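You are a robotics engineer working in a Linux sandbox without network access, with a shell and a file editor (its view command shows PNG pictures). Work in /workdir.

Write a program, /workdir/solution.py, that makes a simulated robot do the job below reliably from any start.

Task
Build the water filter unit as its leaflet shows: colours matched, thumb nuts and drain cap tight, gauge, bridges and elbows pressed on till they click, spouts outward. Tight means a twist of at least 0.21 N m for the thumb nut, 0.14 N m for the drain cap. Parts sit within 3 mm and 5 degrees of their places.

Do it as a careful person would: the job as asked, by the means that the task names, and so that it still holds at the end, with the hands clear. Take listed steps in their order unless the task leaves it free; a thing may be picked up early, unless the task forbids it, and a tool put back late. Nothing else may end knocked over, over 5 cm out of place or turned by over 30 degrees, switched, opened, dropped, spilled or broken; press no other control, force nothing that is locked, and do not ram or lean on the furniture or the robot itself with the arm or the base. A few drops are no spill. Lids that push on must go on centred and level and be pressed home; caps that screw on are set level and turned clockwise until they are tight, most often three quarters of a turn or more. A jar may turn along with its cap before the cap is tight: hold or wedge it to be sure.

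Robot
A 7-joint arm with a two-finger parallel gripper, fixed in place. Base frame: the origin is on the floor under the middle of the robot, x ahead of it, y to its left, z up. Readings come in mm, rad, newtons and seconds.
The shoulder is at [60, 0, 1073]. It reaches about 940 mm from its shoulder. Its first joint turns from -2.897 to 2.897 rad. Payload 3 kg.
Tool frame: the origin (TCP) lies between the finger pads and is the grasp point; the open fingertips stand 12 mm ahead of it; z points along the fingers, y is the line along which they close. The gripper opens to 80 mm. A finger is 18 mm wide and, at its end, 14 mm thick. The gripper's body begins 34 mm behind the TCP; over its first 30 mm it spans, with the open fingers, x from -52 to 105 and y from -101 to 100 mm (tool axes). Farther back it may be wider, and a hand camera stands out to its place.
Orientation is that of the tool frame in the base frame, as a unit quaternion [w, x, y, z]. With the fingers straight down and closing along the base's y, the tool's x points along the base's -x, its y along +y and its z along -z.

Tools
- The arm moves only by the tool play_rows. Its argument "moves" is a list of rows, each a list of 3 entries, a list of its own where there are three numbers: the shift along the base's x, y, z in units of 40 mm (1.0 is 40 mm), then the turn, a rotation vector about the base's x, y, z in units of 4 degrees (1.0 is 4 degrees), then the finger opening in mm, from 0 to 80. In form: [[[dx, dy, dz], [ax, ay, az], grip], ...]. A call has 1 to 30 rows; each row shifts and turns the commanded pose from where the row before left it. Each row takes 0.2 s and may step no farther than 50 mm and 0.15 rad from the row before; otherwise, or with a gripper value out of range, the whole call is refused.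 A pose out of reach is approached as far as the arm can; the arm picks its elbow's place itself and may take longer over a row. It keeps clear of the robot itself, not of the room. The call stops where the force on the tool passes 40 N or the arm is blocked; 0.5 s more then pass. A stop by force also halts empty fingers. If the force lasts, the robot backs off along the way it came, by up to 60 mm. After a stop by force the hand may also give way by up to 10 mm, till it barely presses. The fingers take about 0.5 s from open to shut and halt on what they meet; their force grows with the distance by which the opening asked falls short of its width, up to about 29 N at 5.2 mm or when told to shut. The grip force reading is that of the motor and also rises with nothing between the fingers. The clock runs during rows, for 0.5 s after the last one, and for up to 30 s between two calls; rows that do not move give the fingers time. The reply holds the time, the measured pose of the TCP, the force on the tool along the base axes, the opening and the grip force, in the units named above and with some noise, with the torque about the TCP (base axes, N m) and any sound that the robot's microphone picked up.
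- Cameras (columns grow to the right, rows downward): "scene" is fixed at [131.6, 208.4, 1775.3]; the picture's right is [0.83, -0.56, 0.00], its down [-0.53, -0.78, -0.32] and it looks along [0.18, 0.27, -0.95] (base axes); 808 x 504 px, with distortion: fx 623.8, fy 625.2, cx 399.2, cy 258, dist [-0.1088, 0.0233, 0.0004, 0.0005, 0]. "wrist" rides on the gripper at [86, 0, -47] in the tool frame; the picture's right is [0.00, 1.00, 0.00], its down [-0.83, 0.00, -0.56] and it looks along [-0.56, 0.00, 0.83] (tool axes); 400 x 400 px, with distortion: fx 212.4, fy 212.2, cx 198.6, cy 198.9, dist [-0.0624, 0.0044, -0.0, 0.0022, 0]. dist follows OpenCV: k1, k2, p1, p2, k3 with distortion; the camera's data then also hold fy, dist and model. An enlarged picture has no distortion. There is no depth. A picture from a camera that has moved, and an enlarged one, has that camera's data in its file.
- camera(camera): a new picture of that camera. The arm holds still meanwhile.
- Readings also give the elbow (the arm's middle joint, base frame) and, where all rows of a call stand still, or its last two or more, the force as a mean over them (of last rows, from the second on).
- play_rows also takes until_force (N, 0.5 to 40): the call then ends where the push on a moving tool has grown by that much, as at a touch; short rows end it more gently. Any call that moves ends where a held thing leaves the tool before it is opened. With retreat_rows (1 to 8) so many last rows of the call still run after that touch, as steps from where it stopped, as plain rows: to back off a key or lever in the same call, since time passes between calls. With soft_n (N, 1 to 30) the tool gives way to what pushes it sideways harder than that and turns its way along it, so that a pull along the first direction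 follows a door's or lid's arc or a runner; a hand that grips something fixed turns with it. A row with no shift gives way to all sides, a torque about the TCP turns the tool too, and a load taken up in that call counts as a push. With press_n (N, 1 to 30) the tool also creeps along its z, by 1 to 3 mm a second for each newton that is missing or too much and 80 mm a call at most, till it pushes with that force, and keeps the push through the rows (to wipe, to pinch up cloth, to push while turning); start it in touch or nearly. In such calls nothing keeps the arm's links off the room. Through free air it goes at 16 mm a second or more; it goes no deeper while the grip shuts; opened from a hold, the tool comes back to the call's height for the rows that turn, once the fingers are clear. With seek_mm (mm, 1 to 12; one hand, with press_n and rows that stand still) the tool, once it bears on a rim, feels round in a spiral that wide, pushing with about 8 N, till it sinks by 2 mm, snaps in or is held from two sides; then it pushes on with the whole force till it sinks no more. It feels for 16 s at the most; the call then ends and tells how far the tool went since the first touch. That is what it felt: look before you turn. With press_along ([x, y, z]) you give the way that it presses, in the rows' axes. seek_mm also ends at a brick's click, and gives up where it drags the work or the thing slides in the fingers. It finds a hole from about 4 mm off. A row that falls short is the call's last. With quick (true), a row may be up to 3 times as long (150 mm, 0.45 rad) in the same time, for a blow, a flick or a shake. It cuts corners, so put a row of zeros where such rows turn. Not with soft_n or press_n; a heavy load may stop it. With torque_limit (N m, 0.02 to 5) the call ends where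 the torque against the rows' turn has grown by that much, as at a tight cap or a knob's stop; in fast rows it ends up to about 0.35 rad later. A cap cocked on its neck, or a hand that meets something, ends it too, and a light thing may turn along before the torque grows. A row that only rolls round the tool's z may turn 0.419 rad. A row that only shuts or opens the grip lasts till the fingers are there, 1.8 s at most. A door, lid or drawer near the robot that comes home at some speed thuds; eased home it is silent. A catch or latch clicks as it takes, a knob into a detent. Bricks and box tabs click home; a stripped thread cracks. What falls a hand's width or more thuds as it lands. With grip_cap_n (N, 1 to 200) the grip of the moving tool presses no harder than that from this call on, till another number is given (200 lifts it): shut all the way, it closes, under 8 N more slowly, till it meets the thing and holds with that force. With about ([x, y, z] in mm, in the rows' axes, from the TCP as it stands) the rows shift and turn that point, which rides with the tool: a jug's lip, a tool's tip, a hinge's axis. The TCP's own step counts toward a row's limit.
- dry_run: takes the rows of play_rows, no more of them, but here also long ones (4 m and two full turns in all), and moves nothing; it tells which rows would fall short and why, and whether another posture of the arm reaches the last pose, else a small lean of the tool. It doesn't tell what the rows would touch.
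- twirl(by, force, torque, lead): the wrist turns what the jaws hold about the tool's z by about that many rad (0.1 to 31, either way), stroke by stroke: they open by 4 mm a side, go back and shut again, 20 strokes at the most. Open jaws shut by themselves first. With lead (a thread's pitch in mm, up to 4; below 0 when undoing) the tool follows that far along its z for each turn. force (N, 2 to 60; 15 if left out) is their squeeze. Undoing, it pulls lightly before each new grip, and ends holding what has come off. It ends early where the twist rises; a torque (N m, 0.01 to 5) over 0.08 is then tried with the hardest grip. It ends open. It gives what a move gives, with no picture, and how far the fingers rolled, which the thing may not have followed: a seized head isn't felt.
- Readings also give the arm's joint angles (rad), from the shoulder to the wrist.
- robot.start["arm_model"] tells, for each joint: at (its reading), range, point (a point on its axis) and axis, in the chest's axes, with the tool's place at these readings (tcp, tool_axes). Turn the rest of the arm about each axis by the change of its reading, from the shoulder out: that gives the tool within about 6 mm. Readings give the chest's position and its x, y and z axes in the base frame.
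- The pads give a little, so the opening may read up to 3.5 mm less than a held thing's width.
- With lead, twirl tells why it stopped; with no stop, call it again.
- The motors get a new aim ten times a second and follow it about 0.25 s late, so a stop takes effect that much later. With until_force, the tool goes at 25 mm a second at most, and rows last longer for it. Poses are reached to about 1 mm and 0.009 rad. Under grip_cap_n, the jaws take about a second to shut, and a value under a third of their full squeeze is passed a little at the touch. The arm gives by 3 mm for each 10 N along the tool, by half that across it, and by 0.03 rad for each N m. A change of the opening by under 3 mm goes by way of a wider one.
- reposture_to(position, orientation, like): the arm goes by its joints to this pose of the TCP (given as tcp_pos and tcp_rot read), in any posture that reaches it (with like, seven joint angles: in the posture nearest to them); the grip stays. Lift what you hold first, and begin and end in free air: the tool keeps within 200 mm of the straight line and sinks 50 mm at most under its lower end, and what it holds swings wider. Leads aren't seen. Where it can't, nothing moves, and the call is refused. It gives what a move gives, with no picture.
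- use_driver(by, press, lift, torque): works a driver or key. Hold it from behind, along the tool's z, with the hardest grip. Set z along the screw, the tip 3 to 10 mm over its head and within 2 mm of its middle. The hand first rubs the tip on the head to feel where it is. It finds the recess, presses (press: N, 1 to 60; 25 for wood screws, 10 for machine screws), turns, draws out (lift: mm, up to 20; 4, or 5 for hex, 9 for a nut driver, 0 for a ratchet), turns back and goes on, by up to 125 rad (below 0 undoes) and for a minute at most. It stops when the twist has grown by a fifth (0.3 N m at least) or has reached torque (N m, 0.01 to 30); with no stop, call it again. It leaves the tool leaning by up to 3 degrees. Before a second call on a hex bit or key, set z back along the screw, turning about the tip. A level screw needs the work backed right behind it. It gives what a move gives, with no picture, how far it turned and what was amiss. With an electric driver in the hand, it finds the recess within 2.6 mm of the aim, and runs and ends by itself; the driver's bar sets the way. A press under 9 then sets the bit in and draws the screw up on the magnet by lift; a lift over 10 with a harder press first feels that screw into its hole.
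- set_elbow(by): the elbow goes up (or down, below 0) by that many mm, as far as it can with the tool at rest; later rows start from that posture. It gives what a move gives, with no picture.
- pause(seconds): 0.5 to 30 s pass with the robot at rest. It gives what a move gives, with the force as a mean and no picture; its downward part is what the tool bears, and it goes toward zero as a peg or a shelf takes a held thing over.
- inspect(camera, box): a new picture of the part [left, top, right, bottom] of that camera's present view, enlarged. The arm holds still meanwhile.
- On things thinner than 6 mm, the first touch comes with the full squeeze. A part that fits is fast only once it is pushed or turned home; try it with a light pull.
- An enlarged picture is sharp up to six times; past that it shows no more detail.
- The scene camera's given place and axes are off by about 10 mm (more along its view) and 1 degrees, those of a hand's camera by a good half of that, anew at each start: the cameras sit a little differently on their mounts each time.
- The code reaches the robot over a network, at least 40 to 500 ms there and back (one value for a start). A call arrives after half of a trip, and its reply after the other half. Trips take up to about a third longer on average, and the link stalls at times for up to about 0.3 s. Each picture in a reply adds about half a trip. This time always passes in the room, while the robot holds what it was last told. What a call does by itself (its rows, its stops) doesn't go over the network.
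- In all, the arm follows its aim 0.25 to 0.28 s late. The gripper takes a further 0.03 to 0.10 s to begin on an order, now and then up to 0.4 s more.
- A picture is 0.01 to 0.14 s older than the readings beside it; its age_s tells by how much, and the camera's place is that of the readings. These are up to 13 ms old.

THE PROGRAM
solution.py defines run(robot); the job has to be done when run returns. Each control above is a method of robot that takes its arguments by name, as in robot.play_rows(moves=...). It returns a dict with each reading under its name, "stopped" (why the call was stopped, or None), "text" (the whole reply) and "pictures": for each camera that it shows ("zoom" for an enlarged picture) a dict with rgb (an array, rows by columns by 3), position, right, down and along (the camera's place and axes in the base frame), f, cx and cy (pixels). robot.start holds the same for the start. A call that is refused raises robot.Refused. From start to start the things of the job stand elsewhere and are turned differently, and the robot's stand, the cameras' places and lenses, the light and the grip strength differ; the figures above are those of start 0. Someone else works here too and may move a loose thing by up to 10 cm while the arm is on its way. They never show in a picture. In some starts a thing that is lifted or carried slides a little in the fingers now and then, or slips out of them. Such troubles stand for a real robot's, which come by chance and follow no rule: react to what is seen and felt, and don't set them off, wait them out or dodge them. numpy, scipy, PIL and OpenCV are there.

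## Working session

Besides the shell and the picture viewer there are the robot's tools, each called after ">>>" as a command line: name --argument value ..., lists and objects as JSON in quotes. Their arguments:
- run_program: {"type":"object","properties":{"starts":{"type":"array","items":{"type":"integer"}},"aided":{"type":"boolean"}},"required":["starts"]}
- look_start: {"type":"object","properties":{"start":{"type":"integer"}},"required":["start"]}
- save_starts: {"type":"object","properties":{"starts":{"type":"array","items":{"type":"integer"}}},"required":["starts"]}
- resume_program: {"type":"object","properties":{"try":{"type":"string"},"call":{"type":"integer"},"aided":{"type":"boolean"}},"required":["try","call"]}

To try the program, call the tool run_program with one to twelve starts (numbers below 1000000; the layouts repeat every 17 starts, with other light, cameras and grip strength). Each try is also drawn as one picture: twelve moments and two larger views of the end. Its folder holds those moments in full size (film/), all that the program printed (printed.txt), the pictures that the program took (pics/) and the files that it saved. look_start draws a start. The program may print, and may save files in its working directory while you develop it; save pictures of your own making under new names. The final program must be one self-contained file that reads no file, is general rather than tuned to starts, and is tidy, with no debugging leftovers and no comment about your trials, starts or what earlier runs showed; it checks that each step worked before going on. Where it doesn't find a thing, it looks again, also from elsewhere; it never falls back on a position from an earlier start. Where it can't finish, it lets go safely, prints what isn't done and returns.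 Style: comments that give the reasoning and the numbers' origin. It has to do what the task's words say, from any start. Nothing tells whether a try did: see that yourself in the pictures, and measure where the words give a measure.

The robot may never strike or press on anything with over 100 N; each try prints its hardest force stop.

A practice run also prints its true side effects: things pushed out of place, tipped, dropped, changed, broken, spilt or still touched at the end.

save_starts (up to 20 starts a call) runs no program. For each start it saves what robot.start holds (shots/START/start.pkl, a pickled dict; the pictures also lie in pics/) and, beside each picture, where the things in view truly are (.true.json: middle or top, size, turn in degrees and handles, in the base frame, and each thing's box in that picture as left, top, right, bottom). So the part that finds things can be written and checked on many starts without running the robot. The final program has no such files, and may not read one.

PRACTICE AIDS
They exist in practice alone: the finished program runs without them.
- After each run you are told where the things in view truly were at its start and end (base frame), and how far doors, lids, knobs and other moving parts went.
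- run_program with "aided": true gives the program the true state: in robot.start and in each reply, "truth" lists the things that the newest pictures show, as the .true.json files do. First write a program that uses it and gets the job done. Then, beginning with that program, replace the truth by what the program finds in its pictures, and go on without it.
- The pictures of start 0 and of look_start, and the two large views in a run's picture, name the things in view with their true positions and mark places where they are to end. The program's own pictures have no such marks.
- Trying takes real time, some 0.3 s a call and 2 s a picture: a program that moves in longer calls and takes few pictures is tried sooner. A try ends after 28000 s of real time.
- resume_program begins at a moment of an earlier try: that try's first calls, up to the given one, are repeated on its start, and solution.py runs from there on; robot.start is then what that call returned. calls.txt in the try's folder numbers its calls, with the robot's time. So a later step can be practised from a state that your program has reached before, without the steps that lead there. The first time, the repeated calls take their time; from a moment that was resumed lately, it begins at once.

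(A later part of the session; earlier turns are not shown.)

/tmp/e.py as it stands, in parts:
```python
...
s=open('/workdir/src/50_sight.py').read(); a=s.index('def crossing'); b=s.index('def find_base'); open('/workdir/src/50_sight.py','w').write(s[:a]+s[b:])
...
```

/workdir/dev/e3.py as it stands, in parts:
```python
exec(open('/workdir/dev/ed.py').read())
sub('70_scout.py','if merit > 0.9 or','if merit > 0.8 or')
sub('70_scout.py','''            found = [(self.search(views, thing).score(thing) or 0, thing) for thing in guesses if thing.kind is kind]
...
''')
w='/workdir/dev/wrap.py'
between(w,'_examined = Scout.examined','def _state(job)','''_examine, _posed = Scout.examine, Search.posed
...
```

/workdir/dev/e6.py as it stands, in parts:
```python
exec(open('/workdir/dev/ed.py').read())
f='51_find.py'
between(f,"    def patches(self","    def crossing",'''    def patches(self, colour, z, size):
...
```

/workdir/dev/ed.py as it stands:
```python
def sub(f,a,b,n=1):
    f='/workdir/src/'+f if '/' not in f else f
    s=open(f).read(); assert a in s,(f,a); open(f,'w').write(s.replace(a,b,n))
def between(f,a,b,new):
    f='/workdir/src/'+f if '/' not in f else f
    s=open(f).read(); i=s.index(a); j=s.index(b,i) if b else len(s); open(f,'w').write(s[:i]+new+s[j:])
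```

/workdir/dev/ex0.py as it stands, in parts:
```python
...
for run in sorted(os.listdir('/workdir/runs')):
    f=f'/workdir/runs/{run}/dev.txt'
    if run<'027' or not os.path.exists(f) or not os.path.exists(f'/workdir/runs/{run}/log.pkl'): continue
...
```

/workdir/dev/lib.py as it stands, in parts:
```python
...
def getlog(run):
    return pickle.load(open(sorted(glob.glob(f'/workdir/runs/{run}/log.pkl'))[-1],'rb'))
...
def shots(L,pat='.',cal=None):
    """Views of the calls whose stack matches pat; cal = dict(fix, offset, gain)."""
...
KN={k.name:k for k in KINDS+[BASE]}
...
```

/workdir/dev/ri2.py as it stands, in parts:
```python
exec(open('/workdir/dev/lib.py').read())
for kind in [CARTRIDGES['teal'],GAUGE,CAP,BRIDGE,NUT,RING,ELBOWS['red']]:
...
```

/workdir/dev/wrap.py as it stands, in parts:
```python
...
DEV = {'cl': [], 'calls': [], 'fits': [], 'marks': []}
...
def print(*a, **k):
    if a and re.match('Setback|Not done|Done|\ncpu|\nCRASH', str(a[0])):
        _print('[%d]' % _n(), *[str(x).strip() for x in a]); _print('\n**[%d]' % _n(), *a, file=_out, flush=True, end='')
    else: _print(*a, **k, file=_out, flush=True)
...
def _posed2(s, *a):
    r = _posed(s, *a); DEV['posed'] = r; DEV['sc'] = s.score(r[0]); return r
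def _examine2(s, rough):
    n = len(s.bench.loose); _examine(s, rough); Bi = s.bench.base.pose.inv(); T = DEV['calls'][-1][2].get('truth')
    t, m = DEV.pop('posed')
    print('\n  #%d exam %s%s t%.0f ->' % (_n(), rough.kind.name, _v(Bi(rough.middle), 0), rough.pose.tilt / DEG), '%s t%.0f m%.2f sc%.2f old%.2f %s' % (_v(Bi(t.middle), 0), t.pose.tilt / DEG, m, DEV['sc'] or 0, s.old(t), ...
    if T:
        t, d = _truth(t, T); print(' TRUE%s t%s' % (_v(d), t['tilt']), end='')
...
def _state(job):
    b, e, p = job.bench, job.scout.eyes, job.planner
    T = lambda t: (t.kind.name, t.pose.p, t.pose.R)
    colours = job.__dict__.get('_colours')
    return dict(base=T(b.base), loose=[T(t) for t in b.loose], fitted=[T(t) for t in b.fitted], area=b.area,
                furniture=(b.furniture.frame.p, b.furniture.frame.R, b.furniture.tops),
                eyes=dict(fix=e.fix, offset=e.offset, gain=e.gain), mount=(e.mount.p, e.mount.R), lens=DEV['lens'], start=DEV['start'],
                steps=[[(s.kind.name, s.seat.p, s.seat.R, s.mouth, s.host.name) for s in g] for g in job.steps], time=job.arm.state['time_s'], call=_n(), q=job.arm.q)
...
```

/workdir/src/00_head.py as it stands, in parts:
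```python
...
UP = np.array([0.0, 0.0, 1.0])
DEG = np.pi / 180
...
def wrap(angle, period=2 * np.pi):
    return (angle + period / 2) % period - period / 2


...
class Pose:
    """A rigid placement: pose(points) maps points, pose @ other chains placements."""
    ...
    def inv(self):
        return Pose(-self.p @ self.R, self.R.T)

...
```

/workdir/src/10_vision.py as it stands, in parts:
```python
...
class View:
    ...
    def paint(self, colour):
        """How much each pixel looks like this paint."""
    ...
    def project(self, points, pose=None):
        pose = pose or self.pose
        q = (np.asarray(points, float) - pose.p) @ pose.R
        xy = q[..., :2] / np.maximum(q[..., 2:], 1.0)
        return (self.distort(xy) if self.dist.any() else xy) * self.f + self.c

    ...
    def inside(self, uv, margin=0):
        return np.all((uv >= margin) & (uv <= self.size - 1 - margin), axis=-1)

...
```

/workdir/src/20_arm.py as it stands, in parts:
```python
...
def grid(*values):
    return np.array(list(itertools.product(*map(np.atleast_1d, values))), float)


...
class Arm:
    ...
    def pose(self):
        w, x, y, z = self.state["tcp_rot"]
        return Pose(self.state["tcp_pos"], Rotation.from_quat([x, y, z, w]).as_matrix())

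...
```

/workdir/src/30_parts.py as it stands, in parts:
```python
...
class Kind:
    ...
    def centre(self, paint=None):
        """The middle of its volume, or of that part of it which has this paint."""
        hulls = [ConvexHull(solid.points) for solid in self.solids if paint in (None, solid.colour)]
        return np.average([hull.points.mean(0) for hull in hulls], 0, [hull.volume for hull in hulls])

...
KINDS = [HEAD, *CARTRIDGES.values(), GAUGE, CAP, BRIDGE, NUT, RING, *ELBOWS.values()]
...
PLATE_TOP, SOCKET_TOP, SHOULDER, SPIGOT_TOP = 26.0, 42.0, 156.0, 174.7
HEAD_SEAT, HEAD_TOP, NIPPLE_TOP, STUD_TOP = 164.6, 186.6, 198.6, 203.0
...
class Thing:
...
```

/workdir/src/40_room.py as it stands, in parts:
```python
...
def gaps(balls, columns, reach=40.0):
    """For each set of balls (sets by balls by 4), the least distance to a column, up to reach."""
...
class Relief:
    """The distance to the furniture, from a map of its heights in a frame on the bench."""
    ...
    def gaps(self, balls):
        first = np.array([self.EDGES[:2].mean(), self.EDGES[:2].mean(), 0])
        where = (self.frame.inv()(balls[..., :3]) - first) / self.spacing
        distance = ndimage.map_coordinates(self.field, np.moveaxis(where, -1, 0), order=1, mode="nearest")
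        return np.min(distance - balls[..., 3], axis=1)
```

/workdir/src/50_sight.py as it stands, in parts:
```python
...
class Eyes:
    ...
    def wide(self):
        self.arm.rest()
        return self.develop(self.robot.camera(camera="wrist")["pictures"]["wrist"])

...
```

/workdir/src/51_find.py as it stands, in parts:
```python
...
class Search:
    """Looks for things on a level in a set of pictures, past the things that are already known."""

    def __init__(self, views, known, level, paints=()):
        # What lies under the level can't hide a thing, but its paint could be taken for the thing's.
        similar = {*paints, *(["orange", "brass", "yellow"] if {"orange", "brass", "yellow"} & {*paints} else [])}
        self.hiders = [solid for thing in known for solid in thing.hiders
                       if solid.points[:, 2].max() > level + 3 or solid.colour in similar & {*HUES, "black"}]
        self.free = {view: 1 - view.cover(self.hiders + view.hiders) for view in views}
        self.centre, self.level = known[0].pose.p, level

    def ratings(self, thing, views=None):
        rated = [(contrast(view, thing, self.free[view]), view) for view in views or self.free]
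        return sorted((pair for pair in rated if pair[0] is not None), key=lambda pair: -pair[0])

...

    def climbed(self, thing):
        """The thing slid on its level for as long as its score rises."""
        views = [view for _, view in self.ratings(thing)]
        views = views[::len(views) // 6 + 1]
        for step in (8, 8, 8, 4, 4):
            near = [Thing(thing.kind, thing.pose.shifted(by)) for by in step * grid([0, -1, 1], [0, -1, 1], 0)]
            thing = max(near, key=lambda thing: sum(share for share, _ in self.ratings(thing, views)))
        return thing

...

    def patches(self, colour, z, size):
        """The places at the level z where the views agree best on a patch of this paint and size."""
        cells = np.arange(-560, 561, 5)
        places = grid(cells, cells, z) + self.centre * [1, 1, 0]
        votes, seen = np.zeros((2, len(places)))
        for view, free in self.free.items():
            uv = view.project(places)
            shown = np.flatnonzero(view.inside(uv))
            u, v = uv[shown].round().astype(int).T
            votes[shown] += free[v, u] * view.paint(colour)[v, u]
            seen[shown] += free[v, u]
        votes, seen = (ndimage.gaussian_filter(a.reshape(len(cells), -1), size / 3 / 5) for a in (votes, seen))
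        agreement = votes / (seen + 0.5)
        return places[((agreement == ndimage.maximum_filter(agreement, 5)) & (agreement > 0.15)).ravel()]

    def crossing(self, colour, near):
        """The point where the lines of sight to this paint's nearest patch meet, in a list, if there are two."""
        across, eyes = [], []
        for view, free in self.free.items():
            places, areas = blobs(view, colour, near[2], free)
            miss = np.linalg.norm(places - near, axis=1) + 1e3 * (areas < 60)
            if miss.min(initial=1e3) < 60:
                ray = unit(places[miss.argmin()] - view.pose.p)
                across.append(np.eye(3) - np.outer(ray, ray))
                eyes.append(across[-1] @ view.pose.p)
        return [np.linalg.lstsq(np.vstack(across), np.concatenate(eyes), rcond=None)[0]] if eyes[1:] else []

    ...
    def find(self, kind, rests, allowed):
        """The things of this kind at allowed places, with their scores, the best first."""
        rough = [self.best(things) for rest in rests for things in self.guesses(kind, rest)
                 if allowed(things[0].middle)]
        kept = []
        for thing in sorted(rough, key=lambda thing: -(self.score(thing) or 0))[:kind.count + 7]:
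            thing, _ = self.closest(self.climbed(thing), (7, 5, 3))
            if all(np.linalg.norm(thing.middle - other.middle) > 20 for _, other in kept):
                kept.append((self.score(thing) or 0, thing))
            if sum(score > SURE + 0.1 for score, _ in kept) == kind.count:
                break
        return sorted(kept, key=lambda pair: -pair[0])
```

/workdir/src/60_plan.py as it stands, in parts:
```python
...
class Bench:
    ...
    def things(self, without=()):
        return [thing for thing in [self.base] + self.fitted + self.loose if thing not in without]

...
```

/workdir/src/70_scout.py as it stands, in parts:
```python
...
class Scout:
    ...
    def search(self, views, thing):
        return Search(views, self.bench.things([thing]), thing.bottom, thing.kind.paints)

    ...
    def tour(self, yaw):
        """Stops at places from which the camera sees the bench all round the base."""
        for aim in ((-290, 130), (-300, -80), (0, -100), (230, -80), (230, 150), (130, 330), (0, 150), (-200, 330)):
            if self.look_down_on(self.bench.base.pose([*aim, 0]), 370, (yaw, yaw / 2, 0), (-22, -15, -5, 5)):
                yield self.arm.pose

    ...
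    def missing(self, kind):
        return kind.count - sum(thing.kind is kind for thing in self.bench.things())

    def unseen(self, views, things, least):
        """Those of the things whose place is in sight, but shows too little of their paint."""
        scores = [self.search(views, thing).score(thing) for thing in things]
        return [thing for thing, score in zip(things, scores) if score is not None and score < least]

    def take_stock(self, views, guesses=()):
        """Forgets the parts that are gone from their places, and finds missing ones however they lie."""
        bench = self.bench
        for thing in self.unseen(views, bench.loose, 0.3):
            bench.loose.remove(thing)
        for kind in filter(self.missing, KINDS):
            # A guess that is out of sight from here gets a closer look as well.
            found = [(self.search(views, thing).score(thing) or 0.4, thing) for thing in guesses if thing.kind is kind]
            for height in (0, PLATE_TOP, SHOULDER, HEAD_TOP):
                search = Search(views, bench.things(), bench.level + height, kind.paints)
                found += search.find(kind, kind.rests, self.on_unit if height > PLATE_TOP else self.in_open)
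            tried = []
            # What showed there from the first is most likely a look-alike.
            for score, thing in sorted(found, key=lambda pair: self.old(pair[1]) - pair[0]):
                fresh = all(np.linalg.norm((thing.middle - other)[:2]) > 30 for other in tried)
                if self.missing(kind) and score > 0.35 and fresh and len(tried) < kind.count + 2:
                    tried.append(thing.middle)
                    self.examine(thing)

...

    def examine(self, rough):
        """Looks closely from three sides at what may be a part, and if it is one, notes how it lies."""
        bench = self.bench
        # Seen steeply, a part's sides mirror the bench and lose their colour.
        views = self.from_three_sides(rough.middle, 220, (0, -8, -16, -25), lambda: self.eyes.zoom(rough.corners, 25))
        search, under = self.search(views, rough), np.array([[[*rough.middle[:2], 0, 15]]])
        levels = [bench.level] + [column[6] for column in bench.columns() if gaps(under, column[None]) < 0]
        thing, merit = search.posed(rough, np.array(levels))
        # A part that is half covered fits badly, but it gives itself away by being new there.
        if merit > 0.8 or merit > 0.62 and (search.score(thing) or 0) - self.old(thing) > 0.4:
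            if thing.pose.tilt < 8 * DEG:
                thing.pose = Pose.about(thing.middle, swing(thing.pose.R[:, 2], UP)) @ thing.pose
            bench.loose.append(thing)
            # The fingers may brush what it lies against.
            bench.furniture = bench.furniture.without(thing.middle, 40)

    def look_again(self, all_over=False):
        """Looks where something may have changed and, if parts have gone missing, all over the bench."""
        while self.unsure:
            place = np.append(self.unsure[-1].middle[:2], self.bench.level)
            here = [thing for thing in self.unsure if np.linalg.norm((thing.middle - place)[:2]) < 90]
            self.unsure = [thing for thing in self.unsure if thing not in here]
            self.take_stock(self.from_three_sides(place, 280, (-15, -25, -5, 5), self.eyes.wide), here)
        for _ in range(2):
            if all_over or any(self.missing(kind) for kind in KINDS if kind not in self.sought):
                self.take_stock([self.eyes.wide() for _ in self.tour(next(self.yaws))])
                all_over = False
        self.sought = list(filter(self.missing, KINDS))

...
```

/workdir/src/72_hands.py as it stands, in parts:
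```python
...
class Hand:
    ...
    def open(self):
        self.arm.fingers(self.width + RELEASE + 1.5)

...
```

```bash
cd /workdir; export OMP_NUM_THREADS=1; cat > dev/e7.py <<'EOF'
exec(open('/workdir/dev/ed.py').read())
f='51_find.py'
between(f,"    def patches(self","    def crossing",'''    def agreement(self, places, colour, size):
        """For a square grid of places 5 mm apart, how well the views agree on a patch of this paint and size."""
        votes, seen = np.zeros((2, *places.shape[:2]))
        for view, free in self.free.items():
            uv = view.project(places)
            shown = view.inside(uv)
            u, v = uv[shown].round().astype(int).T
            votes[shown] += free[v, u] * view.paint(colour)[v, u]
            seen[shown] += free[v, u]
        votes, seen = (ndimage.gaussian_filter(counts, size / 3 / 5) for counts in (votes, seen))
        return votes / (seen + 0.5) - (self.before.agreement(places, colour, size) if self.before else 0)

    def patches(self, colour, z, size):
        """The middles of such patches at the level z."""
        cells = np.arange(-560, 561, 5)
        places = grid(cells + self.centre[0], cells + self.centre[1], z).reshape(len(cells), -1, 3)
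        agreement = self.agreement(places, colour, size)
        return places[(agreement == ndimage.maximum_filter(agreement, 5)) & (agreement > 0.15)]

''')
sub(f,'''    """Looks for things on a level in a set of pictures, past the things that are already known."""

    def __init__(self, views, known, level, paints=()):''','''    """Looks for things on a level in a set of pictures, past the things that are already known.

    Given a search in earlier pictures, it discounts the look-alikes that these show as well.
    """

    def __init__(self, views, known, level, paints=(), before=None):''')
sub(f,"self.centre, self.level = known[0].pose.p, level","self.centre, self.level, self.before = known[0].pose.p, level, before")
sub(f,'''    def climbed(self''','''    def novelty(self, thing):
        old = self.before and self.before.score(thing)
        return (self.score(thing) or 0) - max(old or 0, 0)

    def climbed(self''')
sub(f,"key=lambda thing: -(self.score(thing) or 0))[:kind.count + 7]","key=self.novelty, reverse=True)[:kind.count + 7]")
sub(f,"kept.append((self.score(thing) or 0, thing))","kept.append((self.novelty(thing), thing))")
f='70_scout.py'
between(f,"    def take_stock","    def examine",'''    def take_stock(self, views, before, guesses=()):
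        """Forgets the parts that are gone from their places, and finds missing ones however they lie."""
        bench = self.bench
        for thing in self.unseen(views, bench.loose, 0.3):
            bench.loose.remove(thing)
        for kind in filter(self.missing, KINDS):
            # A guess that is out of sight from here gets a closer look as well.
            found = [(self.search(views, thing).score(thing) or 0.4, thing) for thing in guesses if thing.kind is kind]
            for height in (0, PLATE_TOP, SHOULDER, HEAD_TOP):
                search = Search(views, bench.things(), bench.level + height, kind.paints, before)
                found += search.find(kind, kind.rests, self.on_unit if height > PLATE_TOP else self.in_open)
            tried = []
            for score, thing in sorted(found, key=lambda pair: -pair[0]):
                fresh = all(np.linalg.norm((thing.middle - other)[:2]) > 30 for other in tried)
                if self.missing(kind) and score > 0.3 and fresh and len(tried) < kind.count + 2:
                    tried.append(thing.middle)
                    self.examine(thing)

''')
sub(f,"(search.score(thing) or 0) - self.old(thing) > 0.4","search.novelty(thing) > 0.4")
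sub(f,"thing.bottom, thing.kind.paints)","thing.bottom, thing.kind.paints, self.before)")
sub(f,"(-15, -25, -5, 5), self.eyes.wide), here)","(-15, -25, -5, 5), self.eyes.wide), self.before, here)")
between(f,"        for _ in range(2):\n            if all_over","        self.sought = list",'''        # A part may lie among things of its own colour, so the second round discounts nothing.
        for before in (self.before, None):
            if all_over or any(self.missing(kind) for kind in KINDS if kind not in self.sought):
                self.take_stock([self.eyes.wide() for _ in self.tour(next(self.yaws))], before)
                all_over = False
''')
sub('/workdir/dev/wrap.py',"DEV['sc'] = s.score(r[0]);","DEV['sc'] = s.score(r[0]); DEV['nov'] = s.novelty(r[0]);")
sub('/workdir/dev/wrap.py',"s.old(t),","DEV['nov'],"); sub('/workdir/dev/wrap.py',"old%.2f","new%.2f")
EOF
python3 dev/e7.py; cat > dev/ts.py <<'EOF'
# offline: replays the wide views of each take_stock of a run and lists the candidates against the truth. ts.py run...
exec(open('/workdir/dev/lib.py').read())
import time
NAME={'orange':'sediment','black':'carbon','teal':'membrane','green':'mineral'}
for run in sys.argv[1:]:
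    L=getlog(run); cal=L['survey']; ALL=shots(L,'wide',cal); B=Pose(*cal['base']); Bi=B.inv()
    T=lambda t:Thing(KN[t[0]],Pose(t[1],t[2])); m0=L['marks'][0]
    before=Search([v for v in ALL if 'survey' in ' '.join(L['calls'][v.i][3]) and v.i<m0['call']][:24:3],[T(t) for t in [m0['base']]+m0['loose']],B.p[2])
    seen=set()
    for n,k,names in re.findall(r"#(\d+) survey (\d+) \[(.*?)\]",open(f'/workdir/runs/{run}/dev.txt').read()):
      for name in re.findall("'(.*?)'",names):
        n=int(n); kind=KN[name]; t0=time.time(); m=[m for m in L['marks'] if m['call']<n][-1]
        if (name,m['call'],k) in seen: continue
        seen.add((name,m['call'],k))
        V=[v for v in ALL if v.i<=n and re.search('tour|three|listcomp',' '.join(L['calls'][v.i][3][:4])) and 'look_again' in L['calls'][v.i][3]][-int(k):]
        known=[T(t) for t in [m['base']]+m['loose']+m['fitted'] if t[0]!=name]; R=Relief(Pose(*m['furniture'][:2]),m['furniture'][2]); F=[]
        for h in (0,PLATE_TOP,SHOULDER,HEAD_TOP):
            F+=Search(V,known,B.p[2]+h,kind.paints,before).find(kind,kind.rests,(lambda p:np.all(np.abs(Bi(p)[:2])<[170,70])) if h>PLATE_TOP else lambda p:np.linalg.norm(p-B.p)<560 and R.gaps(np.array([[[*p+40*UP,0]]]))[0]>0)
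        TT=[t for v in V for t in v.truth or [] if NAME.get(name.split()[0] if 'cart' in name else '',name.split()[-1]) in t['name']]
        print(run,n,k,name,'%.0fs'%(time.time()-t0),*['%.2f%s t%.0f%s'%(s,tuple(int(a) for a in Bi(t.middle)),t.pose.tilt/DEG,'*'*any(np.linalg.norm((x['centre']-t.middle)[:2])<25 for x in TT)) for s,t in sorted(F,key=lambda p:-p[0])[:kind.count+4] if s>.25],flush=True)
EOF
python3 dev/ts.py 030_start14 030_start1 030_start6 > dev/a.txt 2>&1 & python3 dev/ts.py 030_start3 030_start11; wait; cat dev/a.txt
```

```text
030_start3 160 3 black cartridge 11s 0.52(-306, -194, 22) t90* 0.43(-279, -170, 100) t0 0.41(-289, -175, 74) t0 0.33(-145, -416, 22) t90 0.30(-298, -192, 48) t90*
030_start3 207 8 black cartridge 10s 0.52(-306, -194, 22) t90* 0.43(-279, -170, 100) t0 0.41(-289, -175, 74) t0 0.33(-145, -416, 22) t90 0.30(-298, -192, 48) t90*
030_start3 293 3 black cartridge 10s 0.89(-284, -118, 74) t0* 0.63(-284, -120, 100) t0* 0.29(-307, -126, 48) t90*
030_start3 343 3 seal ring 8s 0.94(-162, -95, 3) t0* 0.93(-233, 13, 3) t0* 0.92(-252, -43, 3) t0* 0.87(-284, 53, 3) t0* 0.27(-256, -53, 29) t0*
030_start3 401 3 bridge 19s 0.91(126, -202, 15) t0 0.84(-131, -201, 15) t0* 0.48(416, -192, 34) t90 0.42(466, -148, 15) t0 0.35(451, -194, 15) t0 0.33(-117, -209, 41) t0* 0.31(332, -203, 41) t180
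030_start3 426 8 bridge 26s 0.91(59, -191, 15) t0* 0.90(127, -203, 15) t0 0.87(-131, -202, 15) t0* 0.42(-125, -207, 34) t90* 0.41(111, -203, 34) t90 0.38(42, -190, 34) t90* 0.38(415, -193, 34) t90
030_start3 550 3 bridge 15s 0.92(126, -202, 15) t0 0.73(-135, -199, 8) t90* 0.69(125, -202, 41) t180 0.64(-155, -211, 15) t180 0.40(-111, -207, 41) t0*
030_start3 550 3 red elbow 9s 0.95(184, -160, 8) t90 0.40(191, -172, 34) t90
030_start3 603 3 bridge 17s 0.93(127, -203, 15) t0 0.86(-131, -202, 15) t0* 0.41(310, -200, 41) t180 0.37(481, -142, 8) t90 0.37(375, 64, 41) t180 0.26(125, -204, 41) t0
030_start3 603 3 red elbow 12s 0.87(-13, -215, 8) t90 0.53(60, 202, 41) t180 0.41(-14, -221, 34) t90 0.32(37, 36, 171) t180
030_start3 654 3 bridge 16s 0.92(127, -202, 15) t0 0.85(-131, -202, 15) t0* 0.37(376, 65, 41) t180 0.37(475, -143, 8) t90 0.32(328, -197, 34) t90 0.26(-478, 108, 8) t90 0.26(127, -204, 41) t0
030_start3 654 3 red elbow 14s 0.92(29, -212, 15) t0 0.60(55, 37, 171) t180 0.56(27, -225, 34) t90 0.35(57, 187, 41) t0
030_start3 862 3 black cartridge 10s 0.91(-283, -119, 74) t0* 0.64(-283, -120, 100) t0* 0.29(-299, -128, 48) t90*
030_start3 862 3 bridge 11s 0.94(129, -203, 15) t0 0.89(-131, -203, 15) t0* 0.78(107, -204, 41) t180 0.70(152, -210, 15) t180 0.52(-133, -203, 41) t180*
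030_start11 161 3 orange cartridge 8s 0.49(69, 140, 48) t90* 0.49(74, 146, 22) t90* 0.45(100, 158, 74) t0 0.29(99, 143, 100) t0
030_start11 318 3 orange cartridge 7s 0.79(203, -117, 22) t90* 0.69(434, 77, 48) t90 0.43(207, -118, 48) t90* 0.40(195, -146, 100) t0 0.34(467, 27, 100) t0
030_start11 356 8 orange cartridge 14s 0.69(434, 77, 48) t90 0.67(203, -117, 22) t90* 0.59(52, 131, 74) t0* 0.50(472, 96, 22) t90 0.48(197, -147, 100) t0
030_start11 392 3 orange cartridge 8s 0.69(203, -118, 22) t90* 0.55(193, -144, 74) t0* 0.48(539, 69, 48) t90 0.46(445, 73, 48) t90 0.45(194, -148, 100) t0
030_start11 442 3 orange cartridge 7s 0.69(287, -53, 48) t90* 0.68(281, -47, 22) t90* 0.67(433, 77, 48) t90 0.58(271, -76, 100) t0 0.55(503, 54, 48) t90
030_start11 487 3 orange cartridge 7s 0.84(208, -115, 22) t90* 0.69(203, -119, 48) t90* 0.56(206, -142, 100) t0 0.26(432, 68, 48) t90
030_start14 182 3 black cartridge 13s 0.42(-66, 175, 74) t0* 0.40(36, 44, 100) t0 0.39(-69, 172, 100) t0 0.37(-6, 44, 100) t0 0.36(-50, 174, 48) t90*
030_start14 236 8 black cartridge 12s 0.42(-66, 175, 74) t0* 0.40(36, 44, 100) t0 0.39(-69, 172, 100) t0 0.37(-6, 44, 100) t0 0.36(-50, 174, 48) t90*
030_start1 150 3 orange cartridge 6s 0.85(59, 119, 22) t90* 0.77(63, 113, 48) t90*
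030_start1 314 3 orange cartridge 9s 0.74(331, 116, 48) t90 0.61(158, -26, 178) t90 0.55(-158, -175, 48) t90* 0.53(-118, -174, 100) t0 0.51(-115, -175, 74) t0
030_start1 352 8 orange cartridge 15s 0.88(59, 120, 22) t90* 0.61(63, 117, 48) t90* 0.55(-158, -175, 48) t90* 0.53(-118, -174, 100) t0 0.50(325, 117, 48) t90
030_start1 400 3 bridge 14s 0.90(170, 163, 15) t0* 0.46(169, 163, 41) t180* 0.38(376, -69, 41) t180 0.38(416, -206, 8) t90 0.33(19, 410, 15) t0
030_start6 159 3 orange cartridge 5s 0.77(114, 109, 22) t90* 0.62(114, 107, 48) t90* 0.55(125, 111, 100) t0* 0.27(314, 221, 100) t0
```

```bash
cd /workdir && ls src dev old runs 2>/dev/null | head -150 && wc -l src/*.py
```

```text
dev:
a.txt
armview.py
b.txt
bias.py
build.sh
c2.py
cal0.py
cal1.py
cases.pkl
cl.py
cs.py
dg.py
dq.py
e1.py
e2.py
e3.py
e4.py
e5.py
e6.py
e7.py
ed.py
ev.py
ev.sh
ex0.py
ex1.py
exp2.py
exp_common.py
fa.py
fb.py
fd.py
fd_old_a.txt
fd_old_b.txt
ff.py
fing.py
fix0.pkl
fix1.pkl
geo1.py
geo2.py
hd.py
hp.py
hv.py
ih.py
ik.py
lay.png
lay.py
lay0.pkl
lay1.pkl
lay10.pkl
lay11.pkl
lay12.pkl
lay13.pkl
lay14.pkl
lay15.pkl
lay16.pkl
lay2.pkl
lay3.pkl
lay4.pkl
lay5.pkl
lay6.pkl
lay7.pkl
lay8.pkl
lay9.pkl
lib.py
lt.py
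m0.png
m1.png
m2.png
map.py
mk.sh
mont.py
ov.py
pd.py
pl.py
pm.py
pts0.npy
pts1.npy
pts10.npy
pts11.npy
pts12.npy
pts13.npy
pts14.npy
pts15.npy
pts16.npy
pts2.npy
pts3.npy
pts4.npy
pts5.npy
pts6.npy
pts7.npy
pts8.npy
pts9.npy
pv.py
pv2.py
q1.py
q2.py
q3.py
rect.py
resume.pkl
ri.py
ri2.py
ri3.py
rk.py
rs.py
rt.py
sh.py
sh2.py
sn.py
st.py
stuck12_0.pkl
stuck13_0.pkl
stuck15_0.pkl
stuck5_0.pkl
stuck7_0.pkl
sv.py
t.png
t1.png
tile.py
tq.py
tr.py
tri.py
tri2.py
ts.py
wh.py
why.py
wrap.py
x_drop.py
x_elbow.py
x_stop.py

old:
src_v1
src_v2
src_v3
src_v4
src_v5

runs:
002_start0
003_start0
004_start0
005_start0
006_start0
007_start0
008_start0
009_start0
010_start0
011_start0
012_start0
013_start0
    90 src/00_head.py
   297 src/10_vision.py
   232 src/20_arm.py
   153 src/30_parts.py
    26 src/32_steps.py
    63 src/40_room.py
   123 src/50_sight.py
   165 src/51_find.py
    90 src/52_relief.py
   181 src/60_plan.py
   437 src/62_grips.py
   228 src/70_scout.py
   334 src/72_hands.py
    97 src/80_job.py
  2516 total
```

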